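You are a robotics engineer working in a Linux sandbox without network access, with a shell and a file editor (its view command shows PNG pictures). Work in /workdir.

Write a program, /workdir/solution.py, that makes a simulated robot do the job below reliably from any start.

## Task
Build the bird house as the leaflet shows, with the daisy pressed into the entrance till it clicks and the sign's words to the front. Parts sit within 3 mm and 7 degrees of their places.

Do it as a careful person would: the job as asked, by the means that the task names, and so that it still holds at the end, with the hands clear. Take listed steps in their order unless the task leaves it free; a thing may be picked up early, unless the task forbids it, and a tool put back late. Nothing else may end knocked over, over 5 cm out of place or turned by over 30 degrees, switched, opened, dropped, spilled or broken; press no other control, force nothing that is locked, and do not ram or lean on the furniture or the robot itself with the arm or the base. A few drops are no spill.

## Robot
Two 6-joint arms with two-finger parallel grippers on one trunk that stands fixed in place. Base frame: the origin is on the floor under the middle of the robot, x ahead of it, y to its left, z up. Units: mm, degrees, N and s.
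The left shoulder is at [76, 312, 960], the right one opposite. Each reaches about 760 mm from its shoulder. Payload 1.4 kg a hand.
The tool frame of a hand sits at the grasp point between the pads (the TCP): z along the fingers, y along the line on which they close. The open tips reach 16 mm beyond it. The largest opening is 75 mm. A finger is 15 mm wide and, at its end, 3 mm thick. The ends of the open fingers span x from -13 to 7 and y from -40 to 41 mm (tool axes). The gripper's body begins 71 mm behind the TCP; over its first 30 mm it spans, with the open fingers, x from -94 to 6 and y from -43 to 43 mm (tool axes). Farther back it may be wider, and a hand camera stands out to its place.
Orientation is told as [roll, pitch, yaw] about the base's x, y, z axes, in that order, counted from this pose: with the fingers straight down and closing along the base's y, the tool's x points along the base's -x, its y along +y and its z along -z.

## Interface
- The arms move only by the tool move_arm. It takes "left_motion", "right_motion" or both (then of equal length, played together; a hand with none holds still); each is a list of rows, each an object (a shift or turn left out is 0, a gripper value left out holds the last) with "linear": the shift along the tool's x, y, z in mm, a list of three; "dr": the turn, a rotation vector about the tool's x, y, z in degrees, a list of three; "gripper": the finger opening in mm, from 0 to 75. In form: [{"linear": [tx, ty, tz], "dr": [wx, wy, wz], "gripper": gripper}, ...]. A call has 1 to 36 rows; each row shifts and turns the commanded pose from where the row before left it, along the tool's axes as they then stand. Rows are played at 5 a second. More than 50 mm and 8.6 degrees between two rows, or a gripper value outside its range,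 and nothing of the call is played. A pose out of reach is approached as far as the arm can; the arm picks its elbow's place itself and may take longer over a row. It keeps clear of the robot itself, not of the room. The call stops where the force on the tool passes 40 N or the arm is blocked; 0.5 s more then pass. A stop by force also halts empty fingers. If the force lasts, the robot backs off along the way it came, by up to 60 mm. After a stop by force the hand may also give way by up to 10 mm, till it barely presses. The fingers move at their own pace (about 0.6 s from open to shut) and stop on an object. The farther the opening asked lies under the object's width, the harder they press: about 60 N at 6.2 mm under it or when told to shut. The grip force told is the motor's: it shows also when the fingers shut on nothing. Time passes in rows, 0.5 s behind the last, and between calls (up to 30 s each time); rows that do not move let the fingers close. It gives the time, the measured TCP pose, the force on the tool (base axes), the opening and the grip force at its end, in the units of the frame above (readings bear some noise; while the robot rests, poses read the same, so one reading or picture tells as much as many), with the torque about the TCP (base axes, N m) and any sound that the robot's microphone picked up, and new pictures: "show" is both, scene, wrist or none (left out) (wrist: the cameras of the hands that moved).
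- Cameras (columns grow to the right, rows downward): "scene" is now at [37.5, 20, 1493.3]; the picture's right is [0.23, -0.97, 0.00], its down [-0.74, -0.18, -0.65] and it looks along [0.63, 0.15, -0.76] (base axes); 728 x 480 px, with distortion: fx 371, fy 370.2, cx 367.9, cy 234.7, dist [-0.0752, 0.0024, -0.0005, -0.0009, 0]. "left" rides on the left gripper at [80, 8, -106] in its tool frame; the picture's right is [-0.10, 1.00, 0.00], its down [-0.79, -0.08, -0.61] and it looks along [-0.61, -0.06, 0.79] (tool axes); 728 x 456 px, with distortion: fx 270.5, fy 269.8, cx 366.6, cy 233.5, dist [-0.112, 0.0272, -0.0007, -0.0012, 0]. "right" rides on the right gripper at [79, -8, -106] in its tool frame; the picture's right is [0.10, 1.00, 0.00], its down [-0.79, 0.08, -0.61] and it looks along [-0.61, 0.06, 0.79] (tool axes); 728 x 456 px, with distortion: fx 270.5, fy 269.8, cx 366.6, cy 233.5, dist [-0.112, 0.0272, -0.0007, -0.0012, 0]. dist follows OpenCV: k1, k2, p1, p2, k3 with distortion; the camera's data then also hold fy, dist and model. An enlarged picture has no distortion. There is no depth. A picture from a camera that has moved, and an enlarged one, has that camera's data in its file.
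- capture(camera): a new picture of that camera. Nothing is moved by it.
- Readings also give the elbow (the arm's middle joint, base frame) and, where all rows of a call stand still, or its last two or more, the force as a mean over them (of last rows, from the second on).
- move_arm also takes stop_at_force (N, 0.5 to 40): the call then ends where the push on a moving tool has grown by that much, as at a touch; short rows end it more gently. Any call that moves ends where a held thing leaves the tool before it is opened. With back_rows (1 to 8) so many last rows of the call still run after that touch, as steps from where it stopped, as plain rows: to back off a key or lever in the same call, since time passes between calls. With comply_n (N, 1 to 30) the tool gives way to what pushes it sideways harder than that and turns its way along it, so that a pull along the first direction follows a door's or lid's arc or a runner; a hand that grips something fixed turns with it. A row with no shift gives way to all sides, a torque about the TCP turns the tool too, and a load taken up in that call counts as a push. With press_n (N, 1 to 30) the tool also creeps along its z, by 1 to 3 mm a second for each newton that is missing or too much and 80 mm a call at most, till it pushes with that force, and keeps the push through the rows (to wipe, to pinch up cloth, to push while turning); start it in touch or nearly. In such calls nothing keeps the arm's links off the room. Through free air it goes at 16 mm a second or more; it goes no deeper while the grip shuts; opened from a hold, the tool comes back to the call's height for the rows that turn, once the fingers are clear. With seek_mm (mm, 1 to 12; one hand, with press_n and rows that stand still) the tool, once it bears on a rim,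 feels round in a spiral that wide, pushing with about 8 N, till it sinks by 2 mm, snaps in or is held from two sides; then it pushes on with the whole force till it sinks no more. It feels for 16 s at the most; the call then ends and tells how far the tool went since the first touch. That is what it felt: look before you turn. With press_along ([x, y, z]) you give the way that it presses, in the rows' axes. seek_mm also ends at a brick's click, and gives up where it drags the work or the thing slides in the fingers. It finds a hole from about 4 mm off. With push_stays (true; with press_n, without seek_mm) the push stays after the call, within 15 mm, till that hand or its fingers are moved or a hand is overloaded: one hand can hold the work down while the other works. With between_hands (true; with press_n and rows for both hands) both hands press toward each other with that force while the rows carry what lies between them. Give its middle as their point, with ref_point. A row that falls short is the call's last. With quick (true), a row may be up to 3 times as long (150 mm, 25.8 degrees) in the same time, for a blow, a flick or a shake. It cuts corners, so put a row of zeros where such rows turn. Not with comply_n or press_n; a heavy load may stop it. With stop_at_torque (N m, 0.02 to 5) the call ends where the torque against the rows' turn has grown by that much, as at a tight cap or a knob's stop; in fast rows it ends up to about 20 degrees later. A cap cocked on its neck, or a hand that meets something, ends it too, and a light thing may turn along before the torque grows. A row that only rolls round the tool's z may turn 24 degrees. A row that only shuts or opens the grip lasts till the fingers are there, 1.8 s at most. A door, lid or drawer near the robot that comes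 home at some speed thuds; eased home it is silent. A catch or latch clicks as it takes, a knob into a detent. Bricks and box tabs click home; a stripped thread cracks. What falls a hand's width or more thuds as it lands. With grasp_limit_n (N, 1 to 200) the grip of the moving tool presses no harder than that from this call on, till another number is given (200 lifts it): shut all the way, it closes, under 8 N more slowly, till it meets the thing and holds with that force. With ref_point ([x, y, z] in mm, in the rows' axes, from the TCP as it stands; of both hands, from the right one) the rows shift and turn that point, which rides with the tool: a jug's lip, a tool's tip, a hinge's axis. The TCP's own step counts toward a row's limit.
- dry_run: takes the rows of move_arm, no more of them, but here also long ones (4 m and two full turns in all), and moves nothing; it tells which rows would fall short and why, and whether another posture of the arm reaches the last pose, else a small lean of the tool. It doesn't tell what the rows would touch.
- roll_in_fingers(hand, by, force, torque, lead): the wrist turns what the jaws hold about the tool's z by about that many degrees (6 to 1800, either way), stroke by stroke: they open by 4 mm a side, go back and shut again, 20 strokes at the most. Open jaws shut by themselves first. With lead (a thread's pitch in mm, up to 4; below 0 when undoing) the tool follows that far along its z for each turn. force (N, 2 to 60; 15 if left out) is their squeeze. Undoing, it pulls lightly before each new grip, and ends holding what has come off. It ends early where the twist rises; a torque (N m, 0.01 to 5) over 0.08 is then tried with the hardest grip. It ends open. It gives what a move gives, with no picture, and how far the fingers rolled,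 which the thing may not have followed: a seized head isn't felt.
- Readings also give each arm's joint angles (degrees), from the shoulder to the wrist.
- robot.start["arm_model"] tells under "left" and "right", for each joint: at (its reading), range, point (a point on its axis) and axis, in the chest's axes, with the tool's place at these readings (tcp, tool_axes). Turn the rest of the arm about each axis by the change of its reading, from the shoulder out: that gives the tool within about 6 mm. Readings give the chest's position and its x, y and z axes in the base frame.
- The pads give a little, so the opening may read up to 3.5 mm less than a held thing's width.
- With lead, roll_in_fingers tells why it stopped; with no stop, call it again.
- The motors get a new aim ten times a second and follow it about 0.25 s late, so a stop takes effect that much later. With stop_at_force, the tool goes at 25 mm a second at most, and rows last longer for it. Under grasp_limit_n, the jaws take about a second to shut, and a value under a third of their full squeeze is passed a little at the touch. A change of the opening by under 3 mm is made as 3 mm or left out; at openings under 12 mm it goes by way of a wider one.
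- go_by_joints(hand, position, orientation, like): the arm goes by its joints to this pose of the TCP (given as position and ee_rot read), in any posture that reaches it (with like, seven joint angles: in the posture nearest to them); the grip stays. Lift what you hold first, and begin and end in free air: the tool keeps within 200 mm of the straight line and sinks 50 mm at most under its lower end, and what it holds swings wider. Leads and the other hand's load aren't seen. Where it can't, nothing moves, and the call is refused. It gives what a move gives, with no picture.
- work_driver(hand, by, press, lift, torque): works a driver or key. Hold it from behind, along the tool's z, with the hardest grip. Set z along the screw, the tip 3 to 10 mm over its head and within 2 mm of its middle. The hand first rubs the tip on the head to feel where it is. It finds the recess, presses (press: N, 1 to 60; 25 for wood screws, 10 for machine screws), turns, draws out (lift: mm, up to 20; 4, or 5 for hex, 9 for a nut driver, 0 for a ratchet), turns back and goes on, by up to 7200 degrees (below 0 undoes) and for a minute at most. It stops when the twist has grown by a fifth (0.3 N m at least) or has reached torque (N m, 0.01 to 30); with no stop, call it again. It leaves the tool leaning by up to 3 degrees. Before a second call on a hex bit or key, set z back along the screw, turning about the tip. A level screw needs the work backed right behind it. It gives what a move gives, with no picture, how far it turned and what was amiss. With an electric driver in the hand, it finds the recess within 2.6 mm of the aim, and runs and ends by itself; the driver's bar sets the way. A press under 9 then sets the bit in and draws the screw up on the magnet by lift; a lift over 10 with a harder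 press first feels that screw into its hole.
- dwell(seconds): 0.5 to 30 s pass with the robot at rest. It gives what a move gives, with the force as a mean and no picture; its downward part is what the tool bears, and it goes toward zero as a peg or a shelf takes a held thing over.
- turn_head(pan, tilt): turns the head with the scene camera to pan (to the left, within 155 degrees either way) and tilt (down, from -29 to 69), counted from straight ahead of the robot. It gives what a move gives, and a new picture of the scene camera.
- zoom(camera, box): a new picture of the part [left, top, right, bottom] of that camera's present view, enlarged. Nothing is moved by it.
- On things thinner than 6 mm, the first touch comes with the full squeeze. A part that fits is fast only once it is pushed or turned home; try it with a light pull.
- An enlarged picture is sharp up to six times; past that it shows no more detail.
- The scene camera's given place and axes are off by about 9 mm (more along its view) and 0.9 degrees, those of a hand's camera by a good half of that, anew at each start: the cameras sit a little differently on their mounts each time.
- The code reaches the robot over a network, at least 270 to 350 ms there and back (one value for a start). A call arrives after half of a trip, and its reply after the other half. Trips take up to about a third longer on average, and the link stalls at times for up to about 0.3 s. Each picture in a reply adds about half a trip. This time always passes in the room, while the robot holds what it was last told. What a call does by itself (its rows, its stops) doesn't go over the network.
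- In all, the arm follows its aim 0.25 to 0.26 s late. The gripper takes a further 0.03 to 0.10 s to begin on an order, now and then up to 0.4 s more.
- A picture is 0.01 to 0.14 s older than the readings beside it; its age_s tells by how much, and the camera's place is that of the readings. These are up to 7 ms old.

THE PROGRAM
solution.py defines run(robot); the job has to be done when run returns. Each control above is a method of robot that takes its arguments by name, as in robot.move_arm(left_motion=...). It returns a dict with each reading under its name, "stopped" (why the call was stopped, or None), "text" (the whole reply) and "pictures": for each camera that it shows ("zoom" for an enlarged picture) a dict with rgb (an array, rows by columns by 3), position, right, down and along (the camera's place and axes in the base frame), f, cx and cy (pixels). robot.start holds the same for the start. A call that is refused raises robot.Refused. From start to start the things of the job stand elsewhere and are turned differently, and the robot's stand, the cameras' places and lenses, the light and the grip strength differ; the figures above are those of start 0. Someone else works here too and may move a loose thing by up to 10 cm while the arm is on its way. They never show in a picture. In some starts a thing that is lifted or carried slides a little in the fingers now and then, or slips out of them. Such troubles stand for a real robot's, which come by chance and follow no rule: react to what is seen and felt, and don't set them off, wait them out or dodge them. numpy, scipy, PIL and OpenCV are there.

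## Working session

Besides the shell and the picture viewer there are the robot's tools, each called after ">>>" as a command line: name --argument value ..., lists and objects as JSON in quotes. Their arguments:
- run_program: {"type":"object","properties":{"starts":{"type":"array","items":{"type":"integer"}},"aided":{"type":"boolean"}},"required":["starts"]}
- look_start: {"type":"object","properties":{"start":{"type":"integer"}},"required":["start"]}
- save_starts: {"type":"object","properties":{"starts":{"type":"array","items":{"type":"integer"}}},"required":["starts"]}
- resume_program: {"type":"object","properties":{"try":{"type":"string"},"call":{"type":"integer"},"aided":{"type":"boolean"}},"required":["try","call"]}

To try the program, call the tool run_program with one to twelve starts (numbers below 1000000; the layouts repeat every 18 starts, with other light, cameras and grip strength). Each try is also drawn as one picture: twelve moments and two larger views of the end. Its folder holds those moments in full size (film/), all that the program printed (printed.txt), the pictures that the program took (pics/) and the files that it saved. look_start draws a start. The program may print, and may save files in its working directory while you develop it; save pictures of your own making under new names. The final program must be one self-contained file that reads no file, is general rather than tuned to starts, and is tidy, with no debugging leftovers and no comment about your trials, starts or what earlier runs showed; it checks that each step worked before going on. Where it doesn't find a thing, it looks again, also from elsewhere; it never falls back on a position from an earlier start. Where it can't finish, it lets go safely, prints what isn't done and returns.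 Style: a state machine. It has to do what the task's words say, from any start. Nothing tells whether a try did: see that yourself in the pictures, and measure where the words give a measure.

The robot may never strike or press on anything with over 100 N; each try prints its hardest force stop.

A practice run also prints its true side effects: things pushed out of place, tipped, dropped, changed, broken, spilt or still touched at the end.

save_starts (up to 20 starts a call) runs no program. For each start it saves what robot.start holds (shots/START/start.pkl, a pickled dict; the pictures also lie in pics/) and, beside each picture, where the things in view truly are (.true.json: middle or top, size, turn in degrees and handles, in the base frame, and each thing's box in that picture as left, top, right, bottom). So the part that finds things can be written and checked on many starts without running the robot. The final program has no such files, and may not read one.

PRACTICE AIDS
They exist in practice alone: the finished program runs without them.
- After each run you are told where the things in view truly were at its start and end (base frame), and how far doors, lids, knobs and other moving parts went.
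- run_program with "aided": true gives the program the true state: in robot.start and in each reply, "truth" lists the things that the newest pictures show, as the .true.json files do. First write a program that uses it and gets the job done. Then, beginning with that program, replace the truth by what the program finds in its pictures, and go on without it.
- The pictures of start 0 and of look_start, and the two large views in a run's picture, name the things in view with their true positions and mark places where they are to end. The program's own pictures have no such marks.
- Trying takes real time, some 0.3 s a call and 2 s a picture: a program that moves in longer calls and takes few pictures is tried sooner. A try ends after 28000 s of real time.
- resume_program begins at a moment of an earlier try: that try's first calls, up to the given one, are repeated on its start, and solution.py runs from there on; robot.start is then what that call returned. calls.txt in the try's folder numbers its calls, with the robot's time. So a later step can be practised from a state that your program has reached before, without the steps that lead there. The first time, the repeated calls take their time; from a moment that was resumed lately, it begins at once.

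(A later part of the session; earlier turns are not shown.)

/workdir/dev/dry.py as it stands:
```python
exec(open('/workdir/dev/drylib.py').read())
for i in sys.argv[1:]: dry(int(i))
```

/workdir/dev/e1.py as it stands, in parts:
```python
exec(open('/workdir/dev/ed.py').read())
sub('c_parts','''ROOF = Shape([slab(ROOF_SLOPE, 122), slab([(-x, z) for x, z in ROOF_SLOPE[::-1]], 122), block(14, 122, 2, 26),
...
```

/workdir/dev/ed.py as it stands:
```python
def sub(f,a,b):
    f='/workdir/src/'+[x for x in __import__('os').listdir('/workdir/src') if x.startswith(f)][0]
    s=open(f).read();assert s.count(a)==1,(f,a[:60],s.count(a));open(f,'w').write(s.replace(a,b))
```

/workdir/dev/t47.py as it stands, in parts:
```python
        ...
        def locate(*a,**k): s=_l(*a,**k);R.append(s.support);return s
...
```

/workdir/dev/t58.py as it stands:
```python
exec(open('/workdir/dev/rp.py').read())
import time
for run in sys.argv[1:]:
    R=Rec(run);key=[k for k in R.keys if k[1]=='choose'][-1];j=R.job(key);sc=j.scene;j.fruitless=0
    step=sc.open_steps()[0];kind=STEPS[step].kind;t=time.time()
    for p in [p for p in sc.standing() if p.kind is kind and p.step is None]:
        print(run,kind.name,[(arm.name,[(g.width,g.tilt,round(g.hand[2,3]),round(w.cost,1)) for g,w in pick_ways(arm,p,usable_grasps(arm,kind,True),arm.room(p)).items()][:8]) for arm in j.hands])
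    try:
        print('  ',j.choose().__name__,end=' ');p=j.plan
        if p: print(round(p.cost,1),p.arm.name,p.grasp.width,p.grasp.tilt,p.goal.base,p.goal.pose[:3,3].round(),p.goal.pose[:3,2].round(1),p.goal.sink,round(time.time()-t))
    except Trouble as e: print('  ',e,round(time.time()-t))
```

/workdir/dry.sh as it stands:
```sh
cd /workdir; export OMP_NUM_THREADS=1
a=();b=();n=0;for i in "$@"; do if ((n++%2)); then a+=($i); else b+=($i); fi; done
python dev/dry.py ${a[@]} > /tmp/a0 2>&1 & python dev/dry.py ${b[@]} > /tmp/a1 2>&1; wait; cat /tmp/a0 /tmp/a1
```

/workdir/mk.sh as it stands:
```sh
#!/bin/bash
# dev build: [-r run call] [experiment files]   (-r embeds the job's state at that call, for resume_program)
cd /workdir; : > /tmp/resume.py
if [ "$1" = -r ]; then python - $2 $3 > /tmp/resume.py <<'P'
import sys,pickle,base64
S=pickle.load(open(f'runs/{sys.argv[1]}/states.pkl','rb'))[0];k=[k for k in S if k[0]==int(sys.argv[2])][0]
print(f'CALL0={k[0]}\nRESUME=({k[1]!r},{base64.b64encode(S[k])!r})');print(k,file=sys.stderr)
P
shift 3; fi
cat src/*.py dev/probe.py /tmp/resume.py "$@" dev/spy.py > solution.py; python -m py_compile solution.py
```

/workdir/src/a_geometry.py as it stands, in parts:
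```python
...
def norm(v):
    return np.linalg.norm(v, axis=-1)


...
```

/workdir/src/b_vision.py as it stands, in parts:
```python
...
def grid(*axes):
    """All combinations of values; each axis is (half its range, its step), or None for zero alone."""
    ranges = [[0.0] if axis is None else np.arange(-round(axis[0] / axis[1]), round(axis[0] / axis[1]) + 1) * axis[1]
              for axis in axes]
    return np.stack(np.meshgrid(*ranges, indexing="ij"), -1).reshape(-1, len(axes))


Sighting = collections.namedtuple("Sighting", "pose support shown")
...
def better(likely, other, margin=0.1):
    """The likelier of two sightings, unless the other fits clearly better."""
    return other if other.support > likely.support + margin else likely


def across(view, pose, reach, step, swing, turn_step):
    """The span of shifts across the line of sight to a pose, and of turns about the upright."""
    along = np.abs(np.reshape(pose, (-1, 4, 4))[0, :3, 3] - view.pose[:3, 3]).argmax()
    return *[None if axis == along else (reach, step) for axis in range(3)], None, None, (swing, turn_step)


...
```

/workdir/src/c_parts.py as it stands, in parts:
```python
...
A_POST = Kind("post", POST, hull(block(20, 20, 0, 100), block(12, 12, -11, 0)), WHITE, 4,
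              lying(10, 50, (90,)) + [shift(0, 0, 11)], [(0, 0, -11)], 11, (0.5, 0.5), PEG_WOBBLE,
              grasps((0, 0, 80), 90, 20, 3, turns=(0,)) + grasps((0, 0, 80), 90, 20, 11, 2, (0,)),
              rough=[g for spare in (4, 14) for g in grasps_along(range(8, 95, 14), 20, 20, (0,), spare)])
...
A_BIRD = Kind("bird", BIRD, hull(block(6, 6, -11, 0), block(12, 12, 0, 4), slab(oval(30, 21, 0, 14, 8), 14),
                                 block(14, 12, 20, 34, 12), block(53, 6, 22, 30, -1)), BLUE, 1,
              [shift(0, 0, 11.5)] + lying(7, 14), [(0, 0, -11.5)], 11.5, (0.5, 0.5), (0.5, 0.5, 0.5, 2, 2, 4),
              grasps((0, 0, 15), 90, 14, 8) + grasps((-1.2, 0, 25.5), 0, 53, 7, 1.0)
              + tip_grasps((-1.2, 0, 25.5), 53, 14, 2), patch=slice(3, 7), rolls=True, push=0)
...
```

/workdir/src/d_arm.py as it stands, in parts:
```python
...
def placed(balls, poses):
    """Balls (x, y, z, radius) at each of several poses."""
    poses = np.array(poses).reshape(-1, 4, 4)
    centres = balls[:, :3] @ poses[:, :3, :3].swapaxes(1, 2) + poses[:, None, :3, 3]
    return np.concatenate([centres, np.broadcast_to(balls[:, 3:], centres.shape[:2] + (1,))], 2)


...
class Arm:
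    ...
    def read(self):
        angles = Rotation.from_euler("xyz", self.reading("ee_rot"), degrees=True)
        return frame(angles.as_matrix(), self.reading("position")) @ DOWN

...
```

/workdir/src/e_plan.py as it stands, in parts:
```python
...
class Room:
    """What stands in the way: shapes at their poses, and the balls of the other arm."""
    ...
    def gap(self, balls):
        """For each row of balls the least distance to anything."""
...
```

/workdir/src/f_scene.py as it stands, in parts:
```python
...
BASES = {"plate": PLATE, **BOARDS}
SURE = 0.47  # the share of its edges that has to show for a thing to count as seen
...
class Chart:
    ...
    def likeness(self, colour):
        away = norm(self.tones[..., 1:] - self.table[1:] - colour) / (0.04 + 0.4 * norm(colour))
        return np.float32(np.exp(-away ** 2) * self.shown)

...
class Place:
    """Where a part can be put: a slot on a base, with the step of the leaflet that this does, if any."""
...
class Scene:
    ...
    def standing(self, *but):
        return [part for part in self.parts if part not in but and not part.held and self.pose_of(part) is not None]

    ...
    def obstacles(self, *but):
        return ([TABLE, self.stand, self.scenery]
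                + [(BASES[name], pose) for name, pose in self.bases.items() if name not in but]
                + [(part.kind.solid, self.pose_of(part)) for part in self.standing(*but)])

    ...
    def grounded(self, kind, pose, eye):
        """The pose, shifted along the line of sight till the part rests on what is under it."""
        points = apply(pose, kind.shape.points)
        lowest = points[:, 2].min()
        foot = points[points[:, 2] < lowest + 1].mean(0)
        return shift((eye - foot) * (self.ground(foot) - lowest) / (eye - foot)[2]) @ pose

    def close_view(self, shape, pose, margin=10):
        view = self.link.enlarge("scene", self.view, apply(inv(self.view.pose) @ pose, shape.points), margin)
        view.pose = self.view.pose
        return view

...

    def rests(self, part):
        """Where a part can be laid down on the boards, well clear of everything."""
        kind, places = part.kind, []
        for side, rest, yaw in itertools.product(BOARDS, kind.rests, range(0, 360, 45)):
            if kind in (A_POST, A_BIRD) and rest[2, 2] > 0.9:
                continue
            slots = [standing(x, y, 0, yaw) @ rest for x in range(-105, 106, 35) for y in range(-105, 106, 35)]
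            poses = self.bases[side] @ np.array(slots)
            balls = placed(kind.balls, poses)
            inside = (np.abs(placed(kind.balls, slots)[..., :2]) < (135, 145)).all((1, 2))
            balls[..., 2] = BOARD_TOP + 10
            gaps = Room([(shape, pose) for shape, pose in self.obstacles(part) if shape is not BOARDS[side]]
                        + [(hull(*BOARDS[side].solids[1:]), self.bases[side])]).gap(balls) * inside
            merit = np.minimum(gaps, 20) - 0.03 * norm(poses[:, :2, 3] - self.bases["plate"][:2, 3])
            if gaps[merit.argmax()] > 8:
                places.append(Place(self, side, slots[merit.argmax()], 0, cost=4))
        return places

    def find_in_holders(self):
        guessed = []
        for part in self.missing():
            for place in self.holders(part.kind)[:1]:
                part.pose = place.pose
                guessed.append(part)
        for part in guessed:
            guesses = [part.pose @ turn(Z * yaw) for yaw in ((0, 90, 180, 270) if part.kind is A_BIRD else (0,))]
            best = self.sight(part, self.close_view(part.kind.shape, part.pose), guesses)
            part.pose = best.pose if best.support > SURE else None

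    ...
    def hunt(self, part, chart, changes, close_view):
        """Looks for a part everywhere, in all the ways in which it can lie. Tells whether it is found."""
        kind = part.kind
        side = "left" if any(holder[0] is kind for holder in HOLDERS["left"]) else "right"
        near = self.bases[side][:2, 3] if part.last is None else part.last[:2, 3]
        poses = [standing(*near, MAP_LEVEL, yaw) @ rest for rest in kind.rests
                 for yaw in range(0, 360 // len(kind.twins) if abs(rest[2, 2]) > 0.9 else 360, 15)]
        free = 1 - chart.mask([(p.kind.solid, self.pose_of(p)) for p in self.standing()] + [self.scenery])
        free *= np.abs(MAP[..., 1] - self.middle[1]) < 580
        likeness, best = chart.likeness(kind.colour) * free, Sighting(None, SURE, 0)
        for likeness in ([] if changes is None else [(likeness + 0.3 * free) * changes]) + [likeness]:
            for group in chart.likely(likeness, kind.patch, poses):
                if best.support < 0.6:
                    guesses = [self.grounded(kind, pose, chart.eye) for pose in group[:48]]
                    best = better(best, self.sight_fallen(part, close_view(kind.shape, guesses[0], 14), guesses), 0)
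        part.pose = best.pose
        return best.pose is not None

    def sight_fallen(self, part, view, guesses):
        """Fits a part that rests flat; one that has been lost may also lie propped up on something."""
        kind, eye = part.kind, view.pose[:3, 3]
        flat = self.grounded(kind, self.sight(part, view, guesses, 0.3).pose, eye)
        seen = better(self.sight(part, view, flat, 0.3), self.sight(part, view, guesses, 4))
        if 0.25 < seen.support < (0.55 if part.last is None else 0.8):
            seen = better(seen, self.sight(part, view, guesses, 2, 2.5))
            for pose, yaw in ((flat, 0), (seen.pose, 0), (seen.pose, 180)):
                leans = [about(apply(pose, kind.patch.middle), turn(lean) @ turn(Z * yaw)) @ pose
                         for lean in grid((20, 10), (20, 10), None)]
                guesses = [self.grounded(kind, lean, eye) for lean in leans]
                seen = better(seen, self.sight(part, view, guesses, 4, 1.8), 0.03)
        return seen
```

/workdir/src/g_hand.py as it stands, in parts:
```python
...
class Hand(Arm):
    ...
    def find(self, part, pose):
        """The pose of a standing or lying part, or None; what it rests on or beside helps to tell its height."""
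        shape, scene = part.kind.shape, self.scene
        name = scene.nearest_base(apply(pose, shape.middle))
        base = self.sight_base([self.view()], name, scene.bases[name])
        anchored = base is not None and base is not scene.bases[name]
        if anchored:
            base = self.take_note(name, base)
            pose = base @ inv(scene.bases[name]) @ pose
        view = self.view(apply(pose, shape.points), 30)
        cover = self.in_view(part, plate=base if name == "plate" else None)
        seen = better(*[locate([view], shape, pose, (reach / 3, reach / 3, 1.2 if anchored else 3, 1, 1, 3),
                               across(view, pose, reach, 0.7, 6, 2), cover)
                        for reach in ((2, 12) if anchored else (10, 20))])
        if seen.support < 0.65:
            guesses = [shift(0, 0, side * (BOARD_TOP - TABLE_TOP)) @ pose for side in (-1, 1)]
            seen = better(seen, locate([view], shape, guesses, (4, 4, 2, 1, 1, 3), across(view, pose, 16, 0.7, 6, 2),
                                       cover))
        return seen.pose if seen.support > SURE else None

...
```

View /workdir/dev/v.png

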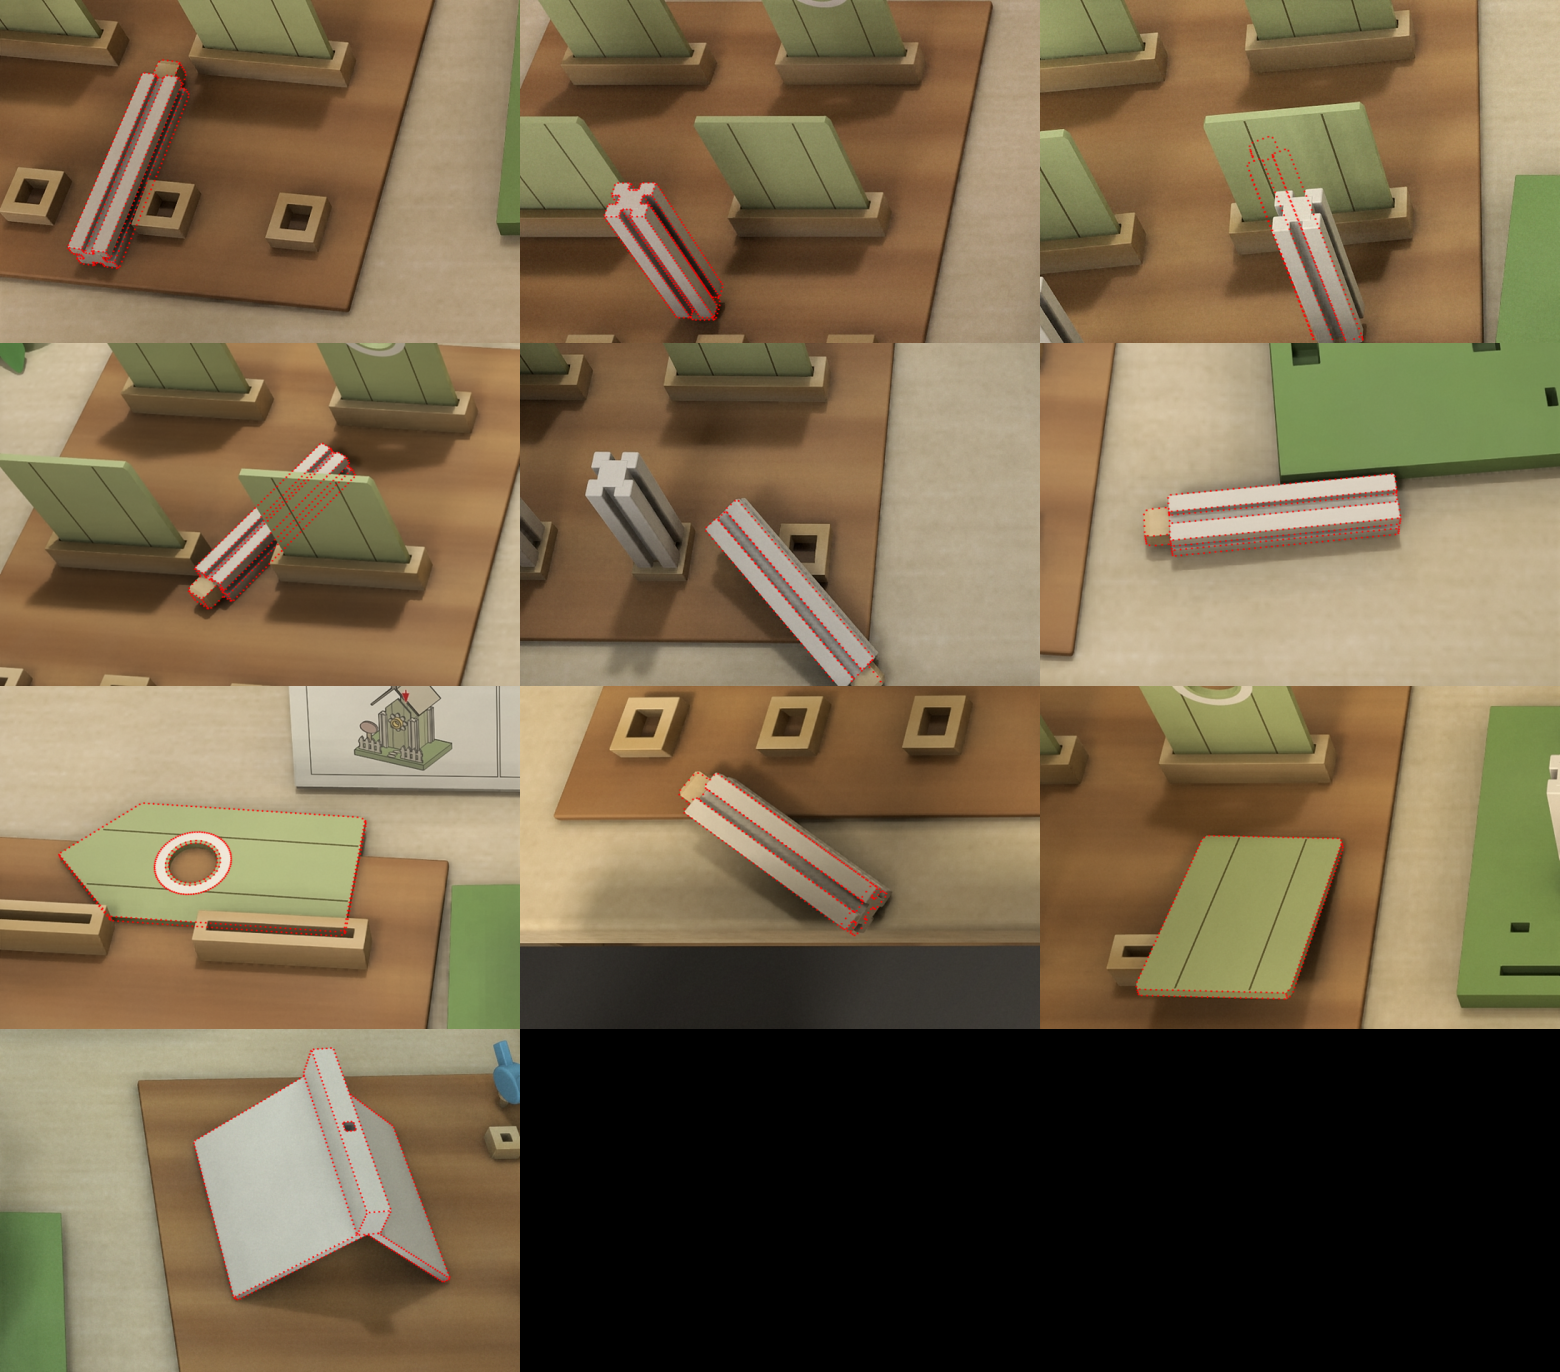

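```bash
cd /workdir; cat > /tmp/e4.py <<'E'
exec(open('/workdir/dev/ed.py').read())
sub('f_scene','''        likeness, best = chart.likeness(kind.colour) * free, Sighting(None, SURE, 0)
''','''        likeness, best = chart.likeness(kind.colour) * free, Sighting(None, SURE, 0)
        enough = 0.55 if part.last is None else 0.8
''')
sub('f_scene','''                if best.support < 0.6:
                    guesses = [self.grounded(kind, pose, chart.eye) for pose in group[:48]]
                    best = better(best, self.sight_fallen(part, close_view(kind.shape, guesses[0], 14), guesses), 0)
''','''                if best.support < enough:
                    guesses = [self.grounded(kind, pose, chart.eye) for pose in group[:48]]
                    view = close_view(kind.shape, guesses[0], 14)
                    best = better(best, self.sight_loose(part, view, guesses, enough), 0)
''')
sub('f_scene','''    def sight_fallen(self, part, view, guesses):
        """Fits a part that rests flat; one that has been lost may also lie propped up on something."""
''','''    def sight_loose(self, part, view, guesses, enough):
        """Fits a part that rests flat or, if that does not fit well enough, propped up on something."""
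''')
sub('f_scene','''        if 0.25 < seen.support < (0.55 if part.last is None else 0.8):
''','''        if 0.25 < seen.support < enough:
''')
s=open('/workdir/src/f_scene.py').read();a=s.index('    def rests');b=s.index('    def find_in_holders')
s=s[:a]+'''    def rests(self, part):
        """Where a part can be laid down on the boards or the plate, well clear of everything."""
        kind, places = part.kind, []
        for (name, base), rest, yaw in itertools.product(self.bases.items(), kind.rests, range(0, 360, 45)):
            if kind in (A_POST, A_BIRD) and rest[2, 2] > 0.9:
                continue
            top, *holders = BASES[name].solids
            room = Room(self.obstacles(part, name) + [(holder, base) for holder in map(hull, holders)])
            slots = np.array([standing(x, y, 0, yaw) @ rest for x, y in grid((110, 27.5), (110, 27.5))])
            inside = (np.abs(placed(kind.balls, slots)[..., :2]) < top.outline.max(0) - 5).all((1, 2))
            outlines = placed(kind.balls, base @ slots) * (1, 1, 0, 0)
            low, high = (room.gap(outlines + (0, 0, base[2, 3] + z, radius)) for z, radius in ((10, 0), (70, 20)))
            merit = low + high / 2 - 0.03 * norm((base @ slots - self.bases["plate"])[:, :2, 3])
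            free = np.flatnonzero(inside & (low > 8))
            if len(free):
                places.append(Place(self, name, slots[free[merit[free].argmax()]], 0, cost=4))
        return places

'''+s[b:]
open('/workdir/src/f_scene.py','w').write(s)
sub('g_hand','''            seen = better(seen, locate([view], shape, guesses, (4, 4, 2, 1, 1, 3), across(view, pose, 16, 0.7, 6, 2),
''','''            seen = better(seen, locate([view], shape, guesses, (4, 4, 3, 2, 2, 3), across(view, pose, 16, 0.7, 6, 2),
''')
E
python /tmp/e4.py; sed -i 's/sight_fallen/sight_loose/g' dev/t62.py; sed -n 100,233p src/a_geometry.py;  python dev/t62.py 035_start{2,9,17}; python dev/t59.py 035_start13 035_start0 035_start17
```

```text
    return np.array([(-1, -1), (1, -1), (1, 1), (-1, 1)]) * (w / 2, h / 2) + (x, y)


def oval(w, h, x=0.0, y=0.0, corners=32):
    a = np.arange(corners) * 2 * np.pi / corners
    return np.c_[np.cos(a) * w / 2 + x, np.sin(a) * h / 2 + y]


def ring(outer, inner):
    a, b = oval(outer, outer), oval(inner, inner)
    return np.r_[a, a[:1], b[:1], b[::-1]]


class Prism:
    """An outline (anticlockwise) drawn out along the z of its own pose; one with no depth is a flat mark."""

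    def __init__(self, outline, low, high, pose=None, fillet=0.0):
        self.outline, self.low, self.high, self.fillet = np.asarray(outline, float), low, high, fillet
        self.pose = np.eye(4) if pose is None else pose
        self.back = inv(self.pose)

    def moved(self, pose):
        return Prism(self.outline, self.low, self.high, pose @ self.pose, self.fillet)

    def edges(self):
        """Rows of start, end and the normals of the two faces that meet there."""
        a = self.outline
        b = np.roll(a, -1, 0)
        n = len(a)
        out = np.c_[unit((b - a)[:, ::-1] * (1, -1)), np.zeros(n)]
        up = np.tile(Z, (n, 1))
        a0, b0, a1, b1 = (np.c_[p, np.full(n, z)] for z in (self.low, self.high) for p in (a, b))
        rows = [(a1, b1, up, up)] if self.low == self.high else [
            (a1, b1, up, out), (a0, b0, -up, out), (a0, a1, out, np.roll(out, 1, 0))]
        rows = np.concatenate([np.stack(r, 1) for r in rows]) @ self.pose[:3, :3].T
        rows[:, :2] += self.pose[:3, 3]
        return rows

    def depth(self, points):
        """Roughly the distance of points from the surface, below 0 inside."""
        p = apply(self.back, points)
        a = self.outline
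        e = np.roll(a, -1, 0) - a
        d = p[:, None, :2] - a
        t = np.clip((d * e).sum(2) / (e * e).sum(1), 0, 1)
        side = norm(d - t[..., None] * e).min(1) * np.where(self.holds(p[:, :2]), -1, 1)
        end = np.maximum(self.low - p[:, 2], p[:, 2] - self.high)
        return np.hypot(np.maximum(side, 0), np.maximum(end, 0)) + np.minimum(np.maximum(side, end), 0)

    def holds(self, p):
        a, b = self.outline, np.roll(self.outline, -1, 0)
        spans = (a[:, 1] > p[:, 1:]) != (b[:, 1] > p[:, 1:])
        slope = (b[:, 0] - a[:, 0]) / (b[:, 1] - a[:, 1] + 1e-12)
        return (spans & (p[:, :1] < a[:, 0] + (p[:, 1:] - a[:, 1]) * slope)).sum(1) % 2 == 1

    def hides(self, eye, points):
        """Which points it hides from the eye."""
        eye, p = apply(self.back, eye), apply(self.back, points)
        ray = p - eye
        dz = np.where(np.abs(ray[:, 2]) < 1e-9, 1e-9, ray[:, 2])
        t = np.sort(np.c_[(self.low - eye[2]) / dz, (self.high - eye[2]) / dz], 1).clip(0, 1)
        near, far = (eye[:2] + ray[:, :2] * t[:, k:k + 1] for k in (0, 1))
        a = self.outline
        hit = (t[:, 1] > t[:, 0]) & (np.maximum(near, far) > a.min(0)).all(1)
        hit &= (np.minimum(near, far) < a.max(0)).all(1)
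        if hit.any():
            near, way = near[hit], (far - near)[hit]
            e = np.roll(a, -1, 0) - a
            d = a - near[:, None]
            cross = way[:, :1] * e[:, 1] - way[:, 1:] * e[:, 0] + 1e-12
            s = (d[..., 0] * e[:, 1] - d[..., 1] * e[:, 0]) / cross
            u = (d[..., 0] * way[:, 1:] - d[..., 1] * way[:, :1]) / cross
            hit[hit] = ((s >= 0) & (s <= 1) & (u >= 0) & (u <= 1)).any(1) | self.holds(near)
        return hit


def block(w, d, low, high, x=0.0, y=0.0):
    return Prism(rectangle(w, d, x, y), low, high)


UPRIGHT = turn(X * 90)


def slab(outline, thick, y=0.0, fillet=0.0):
    """An outline in x and z, with its thickness along y."""
    return Prism(outline, -y - thick / 2, -y + thick / 2, UPRIGHT, fillet)


def mark(outline, height, pose=None):
    return Prism(outline, height, height, pose)


class Shape:
    """A rigid thing: solid prisms and flat marks, with points spread along all its edges.

    A blunt or filleted edge shows only where it is part of the silhouette.
    """

    def __init__(self, solids, marks=(), spacing=3.0):
        self.solids, self.marks = list(solids), list(marks)
        rows = np.concatenate([p.edges() for p in self.solids + self.marks])
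        fillet = np.concatenate([np.full(len(p.edges()), p.fillet) for p in self.solids + self.marks])
        lengths = norm(rows[:, 1] - rows[:, 0])
        bend = (rows[:, 2] * rows[:, 3]).sum(1)
        rounded = ((bend > 0.75) | (fillet > 0)) & (bend < 0.999999)
        counts = np.maximum(np.where((lengths > 3.5) & (spacing < 4), 3, 1), np.round(lengths / spacing)).astype(int)
        edge = np.repeat(np.arange(len(rows)), counts)
        share = np.concatenate([(np.arange(n) + 0.5) / n for n in counts])
        a, b, n1, n2 = rows[edge].transpose(1, 0, 2)
        points = a + (b - a) * share[:, None]
        keep = np.ones(len(points), bool)
        for solid in self.solids:
            keep &= solid.depth(points + 0.05 * (n1 + n2)) > 0
        self.points, self.along = points[keep], unit(b - a)[keep]
        self.normals = np.stack([n1, n2], 1)[keep]
        self.share = (np.minimum(lengths / spacing, 1.5 * np.sqrt(lengths / spacing)) / counts)[edge][keep]
        self.rounded, self.fillet = rounded[edge][keep], fillet[edge][keep, None]
        self.cores = self.points - self.fillet * ((n1 + n2) / (1 + bend[edge, None]))[keep]
        self.middle = (self.points.min(0) + self.points.max(0)) / 2
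        self.radius = norm(self.points - self.middle).max()

    def hides(self, pose, eye, points):
        back = inv(pose)
        eye, points = apply(back, eye), apply(back, points)
        hidden = np.zeros(len(points), bool)
        ray = unit(points - eye)
        near = norm(np.cross(ray, self.middle - eye)) < self.radius + 1
        if near.any():
            hidden[near] = np.any([solid.hides(eye, points[near]) for solid in self.solids], 0)
        return hidden

    def distance(self, pose, points):
        points = apply(inv(pose), points)
        return np.min([solid.depth(points) for solid in self.solids], 0)
035_start2 post [0.51, 0.87] (array([459., 361., 811.]), array([0.  , 0.01, 1.  ])) 9.2
035_start9 post [0.4, 0.51, 0.61, 0.88] (array([424., 179., 810.]), array([0., 0., 1.])) 20.6
035_start17 post [0.67, 0.46, 0.32, 0.47, 0.46, 0.66, 0.39, 0.32] (array([209., 351., 760.]), array([-0.,  1., -0.])) 42.7
035_start17 side wall [0.96] (array([374., 243., 775.]), array([-0.02,  0.95, -0.32])) 3.7
035_start13 post [414. 112. 766.] [-0.02  1.   -0.  ] [ 0.99  0.02 -0.1 ] plate [419. -26.]
  picks {'left': [(20, -100, 9), (20, -90, 8), (20, -100, 23), (20, -90, 8)], 'right': []}
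  goal {'left': 10, 'right': 10}
    left 11 [267. 132. 768.] [0. 0. 1.] first inf grasps [27, 14] onward 0.7 second 3.4
    left 11 [268. 202. 768.] [0. 0. 1.] first inf grasps [27, 6] onward 0.7 second 3.4
    left 11 [268. 272. 768.] [0. 0. 1.] first inf grasps [23, 4] onward 0.8 second 3.5
    left 11 [269. 342. 768.] [0. 0. 1.] first inf grasps [25, 0] onward 0.8 second 3.4
    plate 0 [469. -28. 776.] [-1.  0.  0.] first inf grasps [0, 0] onward inf second inf
    plate 0 [428.  36. 776.] [-0.7 -0.7  0. ] first inf grasps [2, 1] onward 7.5 second 10.3
    plate 0 [366.  53. 776.] [-0. -1.  0.] first inf grasps [0, 3] onward inf second 23.9
    plate 0 [385.  37. 776.] [ 0.7 -0.7  0. ] first inf grasps [0, 3] onward inf second inf
    plate 0 [369. -25. 776.] [ 1. -0.  0.] first inf grasps [0, 0] onward inf second inf
    plate 0 [356. -33. 776.] [0.7 0.7 0. ] first inf grasps [1, 0] onward inf second 14.0
    plate 0 [363. -47. 776.] [0. 1. 0.] first inf grasps [1, 0] onward inf second 14.7
    plate 0 [426. -34. 776.] [-0.7  0.7  0. ] first inf grasps [3, 3] onward inf second 11.0
    left 0 [345. 236. 766.] [-1.  0.  0.] first inf grasps [0, 0] onward inf second inf
    left 0 [405. 203. 766.] [-0. -1.  0.] first inf grasps [0, 2] onward inf second inf
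    left 0 [410. 236. 766.] [ 1. -0.  0.] first inf grasps [0, 0] onward inf second inf
    left 0 [405. 131. 766.] [0. 1. 0.] first 16.2 grasps [0, 0] onward inf second inf
    right 0 [ 512. -389.  766.] [-1.  0.  0.] first inf grasps [0, 5] onward inf second 23.8
    right 0 [ 469. -382.  766.] [-0.7 -0.7  0. ] first inf grasps [0, 5] onward inf second 23.7
    right 0 [ 297. -229.  766.] [-0. -1.  0.] first inf grasps [0, 0] onward inf second inf
    right 0 [ 371. -354.  766.] [ 0.7 -0.7  0. ] first inf grasps [0, 0] onward inf second inf
    right 0 [ 412. -389.  766.] [ 1. -0.  0.] first inf grasps [0, 0] onward inf second inf
    right 0 [ 399. -452.  766.] [0.7 0.7 0. ] first inf grasps [0, 0] onward inf second inf
    right 0 [ 297. -302.  766.] [0. 1. 0.] first inf grasps [0, 0] onward inf second inf
    right 0 [ 414. -425.  766.] [-0.7  0.7  0. ] first inf grasps [0, 0] onward inf second inf
035_start0 post [446. 323. 766.] [-0.99  0.13  0.  ] [0. 0. 1.] plate [446.  36.]
  picks {'left': [(20, -50, 14), (20, -40, 16), (20, -60, 26), (20, -50, 28), (20, -40, 30), (20, -60, 40), (20, -50, 42), (20, -40, 44), (20, -60, 96), (20, -50, 98), (20, -40, 100), (20, -50, 14), (20, -40, 16), (20, -60, 26), (20, -50, 28), (20, -40, 30), (20, -70, 37), (20, -60, 40), (20, -50, 42), (20, -40, 44), (20, -70, 51), (20, -60, 54), (20, -50, 56), (20, -40, 58), (20, -80, 63), (20, -70, 65), (20, -60, 68), (20, -50, 70), (20, -40, 72), (20, -80, 77), (20, -70, 79), (20, -60, 82), (20, -50, 84), (20, -40, 86), (20, -100, 93), (20, -90, 92), (20, -80, 91), (20, -70, 93), (20, -60, 96), (20, -50, 98), (20, -40, 100)], 'right': []}
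  goal {'left': 10, 'right': 10}
    left 11 [369. 239. 768.] [0. 0. 1.] first 9.7 grasps [24, 4] onward 0.7 second 3.3
    left 11 [376. 308. 768.] [0. 0. 1.] first 9.6 grasps [24, 0] onward 0.7 second 3.3
    left 11 [383. 378. 768.] [0. 0. 1.] first 9.6 grasps [26, 0] onward 0.7 second 3.3
    left 11 [390. 447. 768.] [0. 0. 1.] first 9.6 grasps [27, 0] onward 0.7 second 3.3
    plate 0 [496.  37. 776.] [-1. -0.  0.] first 14.4 grasps [0, 0] onward inf second inf
    plate 0 [454.  44. 776.] [-0.7 -0.7  0. ] first 12.5 grasps [3, 4] onward inf second 12.0
    plate 0 [391.  58. 776.] [ 0. -1.  0.] first inf grasps [0, 3] onward inf second 19.5
    plate 0 [383.  43. 776.] [ 0.7 -0.7  0. ] first inf grasps [0, 1] onward inf second 21.2
    plate 0 [396.  36. 776.] [1. 0. 0.] first inf grasps [0, 0] onward inf second inf
    plate 0 [412. -27. 776.] [0.7 0.7 0. ] first inf grasps [3, 0] onward inf second inf
    plate 0 [392. -42. 776.] [-0.  1.  0.] first 12.0 grasps [3, 0] onward inf second 15.0
    plate 0 [455. -27. 776.] [-0.7  0.7  0. ] first 12.2 grasps [1, 1] onward inf second inf
    left 0 [456. 335. 766.] [-1.   0.1  0. ] first 12.1 grasps [0, 0] onward inf second inf
    left 0 [513. 296. 766.] [-0.1 -1.   0. ] first inf grasps [0, 0] onward inf second inf
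    left 0 [357. 345. 766.] [ 1.  -0.1  0. ] first inf grasps [0, 0] onward inf second inf
    left 0 [505. 224. 766.] [0.1 1.  0. ] first 13.2 grasps [0, 0] onward inf second inf
    right 0 [ 613. -286.  766.] [-1. -0.  0.] first inf grasps [0, 2] onward inf second 19.9
    right 0 [ 460. -281.  766.] [-0.7 -0.7  0. ] first inf grasps [0, 5] onward 5.4 second 8.3
    right 0 [ 422. -130.  766.] [ 0. -1.  0.] first inf grasps [0, 0] onward inf second inf
    right 0 [ 468. -116.  766.] [ 0.7 -0.7  0. ] first inf grasps [0, 0] onward inf second inf
    right 0 [ 540. -287.  766.] [1. 0. 0.] first inf grasps [0, 0] onward inf second inf
    right 0 [ 391. -326.  766.] [0.7 0.7 0. ] first inf grasps [0, 0] onward inf second inf
    right 0 [ 423. -203.  766.] [-0.  1.  0.] first 14.0 grasps [0, 0] onward inf second inf
    right 0 [ 541. -185.  766.] [-0.7  0.7  0. ] first 13.1 grasps [2, 3] onward inf second 11.1
035_start17 side wall [423. 243. 758.] [-1.    0.01  0.  ] [ 0. -0.  1.] plate [417.  39.]
  picks {'left': [(71, -50, 16), (71, -60, 28), (71, -50, 30), (71, -70, 39), (71, -60, 42), (71, -50, 44), (71, -80, 51), (71, -70, 53), (71, -60, 98), (71, -50, 100), (71, -40, 102)], 'right': []}
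  goal {'left': 24, 'right': 13}
    left 20 [354. 260. 756.] [0. 0. 1.] first inf grasps [61, 6] onward 2.2 second 4.8
    left 20 [353. 390. 756.] [0. 0. 1.] first inf grasps [61, 0] onward 2.2 second 4.8
    plate 0 [389. 116. 768.] [ 0. -1.  0.] first inf grasps [0, 0] onward inf second inf
    plate 0 [390.  16. 768.] [-0.  1.  0.] first 12.5 grasps [3, 0] onward 9.8 second 12.9
    right 0 [ 418. -357.  758.] [-1.  -0.1  0. ] first inf grasps [0, 2] onward inf second inf
    right 0 [ 327. -233.  758.] [ 0.1 -1.   0. ] first inf grasps [0, 0] onward inf second inf
    right 0 [ 319. -368.  758.] [1.  0.1 0. ] first inf grasps [0, 0] onward inf second inf
    right 0 [ 338. -333.  758.] [-0.1  1.   0. ] first inf grasps [0, 1] onward inf second inf
```

```bash
cd /workdir; python dev/t58.py 035_start{0,13,16,17} | cut -c1-120 | grep -v "^035"; bash dry.sh $(seq 0 17) | cut -c1-260
```

```text
   pick 10.3 left 20 -50 left [383. 378. 768.] [0. 0. 1.] 11 9
   the post cannot be brought to its place 15
   the entrance gable cannot be brought to its place 10
   pick 22.4 left 71 -60 plate [390.  16. 768.] [-0.  1.  0.] 0 11
/workdir/src/d_arm.py:257: UserWarning: Gimbal lock detected. Setting third angle to zero since it is not possible to uniquely determine all angles.
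  reply = self.link.call("move_arm", **{f"{self.name}_motion": rows}, **options)
1 41s calls=312 rows=2911 built=14 pos:L20/20 pos:R20/30(turn>430,30,-90) pos:L20/30 pos:L20/20 pos:L20/30 sid:L71/40 sid:L71/35 pla:L71/40 ent:L71/30 dai:R30/-20 ent:L4/70 sig:R6/20 fen:R5/40 fen:R64/40 fen:R5/30 roo:R14/40 bir:R53/90 bir:R14/40 The bird hous
3 23s calls=298 rows=2842 built=14 pos:L20/20 pos:R20/30(turn>425,30,-90) pos:R20/40 pos:L20/20 pos:L20/30 sid:L4/30 sid:L71/25 pla:L71/40 ent:L71/30 dai:R30/-20 ent:L4/70 sig:R6/20 fen:R5/30 fen:R64/40 fen:R5/30 roo:R14/30 bir:R53/40 The bird house is built.
5 24s calls=292 rows=2666 built=14 pos:L20/20 pos:L20/30(turn>430,67,-90) pos:L20/20 pos:L20/20 pos:L20/30 sid:L71/35 sid:L71/35 pla:L71/30 ent:L71/30 dai:R30/-10 ent:L4/70 sig:R48/50 fen:R5/40 fen:R64/40 fen:R5/40 roo:R14/40 bir:R53/40 The bird house is built
7 32s calls=293 rows=2807 built=14 pos:L20/30 pos:R20/30(turn>430,-22,-90) pos:L20/40 pos:L20/20 pos:L20/30 sid:L71/40 sid:L71/35 pla:L71/40 ent:L71/40 dai:R30/-20 ent:L4/70 sig:R48/50 fen:R64/40 fen:R64/35 roo:R14/30 bir:R53/50 bir:R14/40 The bird house is bu
9 16s calls=274 rows=2597 built=14 pos:L20/30 pos:L20/30(turn>430,24,-90) pos:L20/30 pos:L20/20 pos:L20/30 sid:L71/40 sid:L71/35 pla:L71/40 ent:L71/30 dai:R30/-20 ent:L4/70 sig:R48/50 fen:R64/40 fen:R64/35 roo:R14/40 bir:R14/40 The bird house is built.
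11 24s calls=302 rows=2812 built=14 pos:L20/40 pos:R20/40(turn>485,-8,-154) pos:R20/30(turn>450,20,-90) pos:L20/40 pos:L20/30 pos:L20/30 sid:L71/40 sid:L71/40 pla:L71/40 ent:L71/40 dai:R30/-10 ent:L4/70 sig:R48/50 fen:R64/40 fen:R64/35 roo:R14/40 bir:R14/40 bi
13 54s calls=325 rows=3083 built=14 pos:L20/20 pos:R20/30(turn>430,-23,-90) pos:R20/30 pos:L20/20 pos:L20/20 sid:L71/40 sid:L71/35 pla:L71/40 ent:L71/40 dai:R30/-20 ent:L4/70 sig:R48/50 fen:R5/30 fen:L64/40 fen:R5/30 roo:R14/30 bir:R53/110 bir:R53/50 bir:R14/4
15 31s calls=322 rows=2999 built=14 pos:L20/20 pos:R20/40(turn>430,67,-35) pos:L20/30(turn>430,39,-90) pos:L20/20 pos:L20/30 pos:L20/30 sid:L71/35 sid:L71/35 pla:L71/40 ent:L71/30 dai:R30/-20 ent:L4/70 sig:R6/20 fen:R5/40 fen:R64/40 fen:R5/40 roo:R14/40 bir:R1
17 29s calls=296 rows=2792 built=14 pos:L20/20 pos:L20/20(turn>430,30,-90) pos:L20/30 pos:L20/20 pos:L20/30 sid:L71/40 sid:L71/35 pla:L71/40 ent:L71/30 dai:R30/-20 ent:L4/70 sig:R48/50 fen:R5/30 fen:R64/40 fen:R5/30 roo:R14/40 bir:R14/40 The bird house is buil
0 24s calls=276 rows=2563 built=14 pos:L20/20 pos:L20/30(turn>430,30,-91) pos:L20/30 pos:L20/20 pos:L20/30 sid:L71/40 sid:L71/35 pla:L71/40 ent:L71/30 dai:R30/-10 ent:L4/70 sig:R48/50 fen:R64/40 fen:R64/35 roo:R14/40 bir:R53/40 The bird house is built.
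2 31s calls=287 rows=2601 built=14 pos:L20/30 pos:L20/30(turn>448,73,-90) pos:L20/30 pos:L20/30 pos:L20/30 sid:L71/40 sid:L71/40 pla:L71/40 ent:L71/30 dai:R30/-10 ent:L4/70 sig:R48/50 fen:R64/40 fen:R64/35 roo:R14/40 bir:R14/40 bir:R53/50 The bird house is bui
4 23s calls=296 rows=2745 built=14 pos:L20/20 pos:L20/30(turn>430,30,-88) pos:R20/50 pos:L20/20 pos:L20/30 sid:L71/35 sid:L71/35 pla:L71/40 ent:L71/30 dai:R30/-20 ent:L4/70 sig:R6/20 fen:R5/30 fen:R64/40 fen:R5/30 roo:R14/40 bir:R14/40 The bird house is built.
6 29s calls=297 rows=2875 built=14 pos:L20/20 pos:R20/30(turn>430,25,-90) pos:R20/40 pos:L20/20 pos:L20/30 sid:L71/35 sid:L71/30 pla:L71/40 ent:L71/30 dai:R30/-20 ent:L4/70 sig:R6/20 fen:R5/30 fen:R64/40 fen:R5/30 roo:R14/30 bir:R53/40 The bird house is built.
8 23s calls=283 rows=2617 built=14 pos:L20/30 pos:L20/30(turn>498,57,-135) pos:L20/30(turn>463,30,-90) pos:L20/40 pos:L20/30 pos:L20/30 sid:L71/45 sid:L71/45 pla:L71/40 ent:L71/40 dai:R30/-10 ent:L4/70 sig:R48/50 fen:R64/40 fen:R64/40 roo:R14/40 bir:R14/50 The
10 16s calls=273 rows=2523 built=14 pos:L20/20 pos:L20/30(turn>430,31,-90) pos:L20/30 pos:L20/20 pos:L20/30 sid:L71/40 sid:L71/35 pla:L71/40 ent:L71/30 dai:R30/-10 ent:L4/70 sig:R48/50 fen:R64/40 fen:R64/35 roo:R14/40 bir:R14/40 The bird house is built.
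12 66s calls=335 rows=3154 built=14 pos:L20/20 pos:L20/20(turn>424,30,-90) pos:L20/20 pos:L20/20 pos:L20/30 sid:L4/30 sid:L71/25 pla:L71/40 ent:L71/30 dai:R30/-20 ent:L4/70 sig:R6/20 fen:L5/20 fen:L5/10 fen:R64/40 fen:R5/20 fen:L5/10 roo:R14/30 bir:R14/40 The 
14 29s calls=275 rows=2562 built=14 pos:L20/30 pos:L20/30(turn>430,30,-90) pos:L20/30 pos:L20/30 pos:L20/30 sid:L71/40 sid:L71/35 pla:L71/40 ent:L71/30 dai:R30/-20 ent:L4/70 sig:R48/50 fen:R64/40 fen:R64/35 roo:R14/40 bir:R14/40 The bird house is built.
16 26s calls=294 rows=2856 built=14 pos:L20/20 pos:R20/30(turn>430,-25,-90) pos:R20/30 pos:L20/20 pos:L20/30 sid:L71/40 sid:L71/35 pla:L71/40 ent:L71/40 dai:R30/-20 ent:L4/70 sig:R6/10 fen:R5/30 fen:L64/40 fen:R5/30 roo:R14/30 bir:R53/30 The bird house is buil
```

```bash
cd /workdir; rm -rf bak/src_036; cp -r src bak/src_036; ./mk.sh; awk 'length>120' src/*.py
```

```text
(no output)
```

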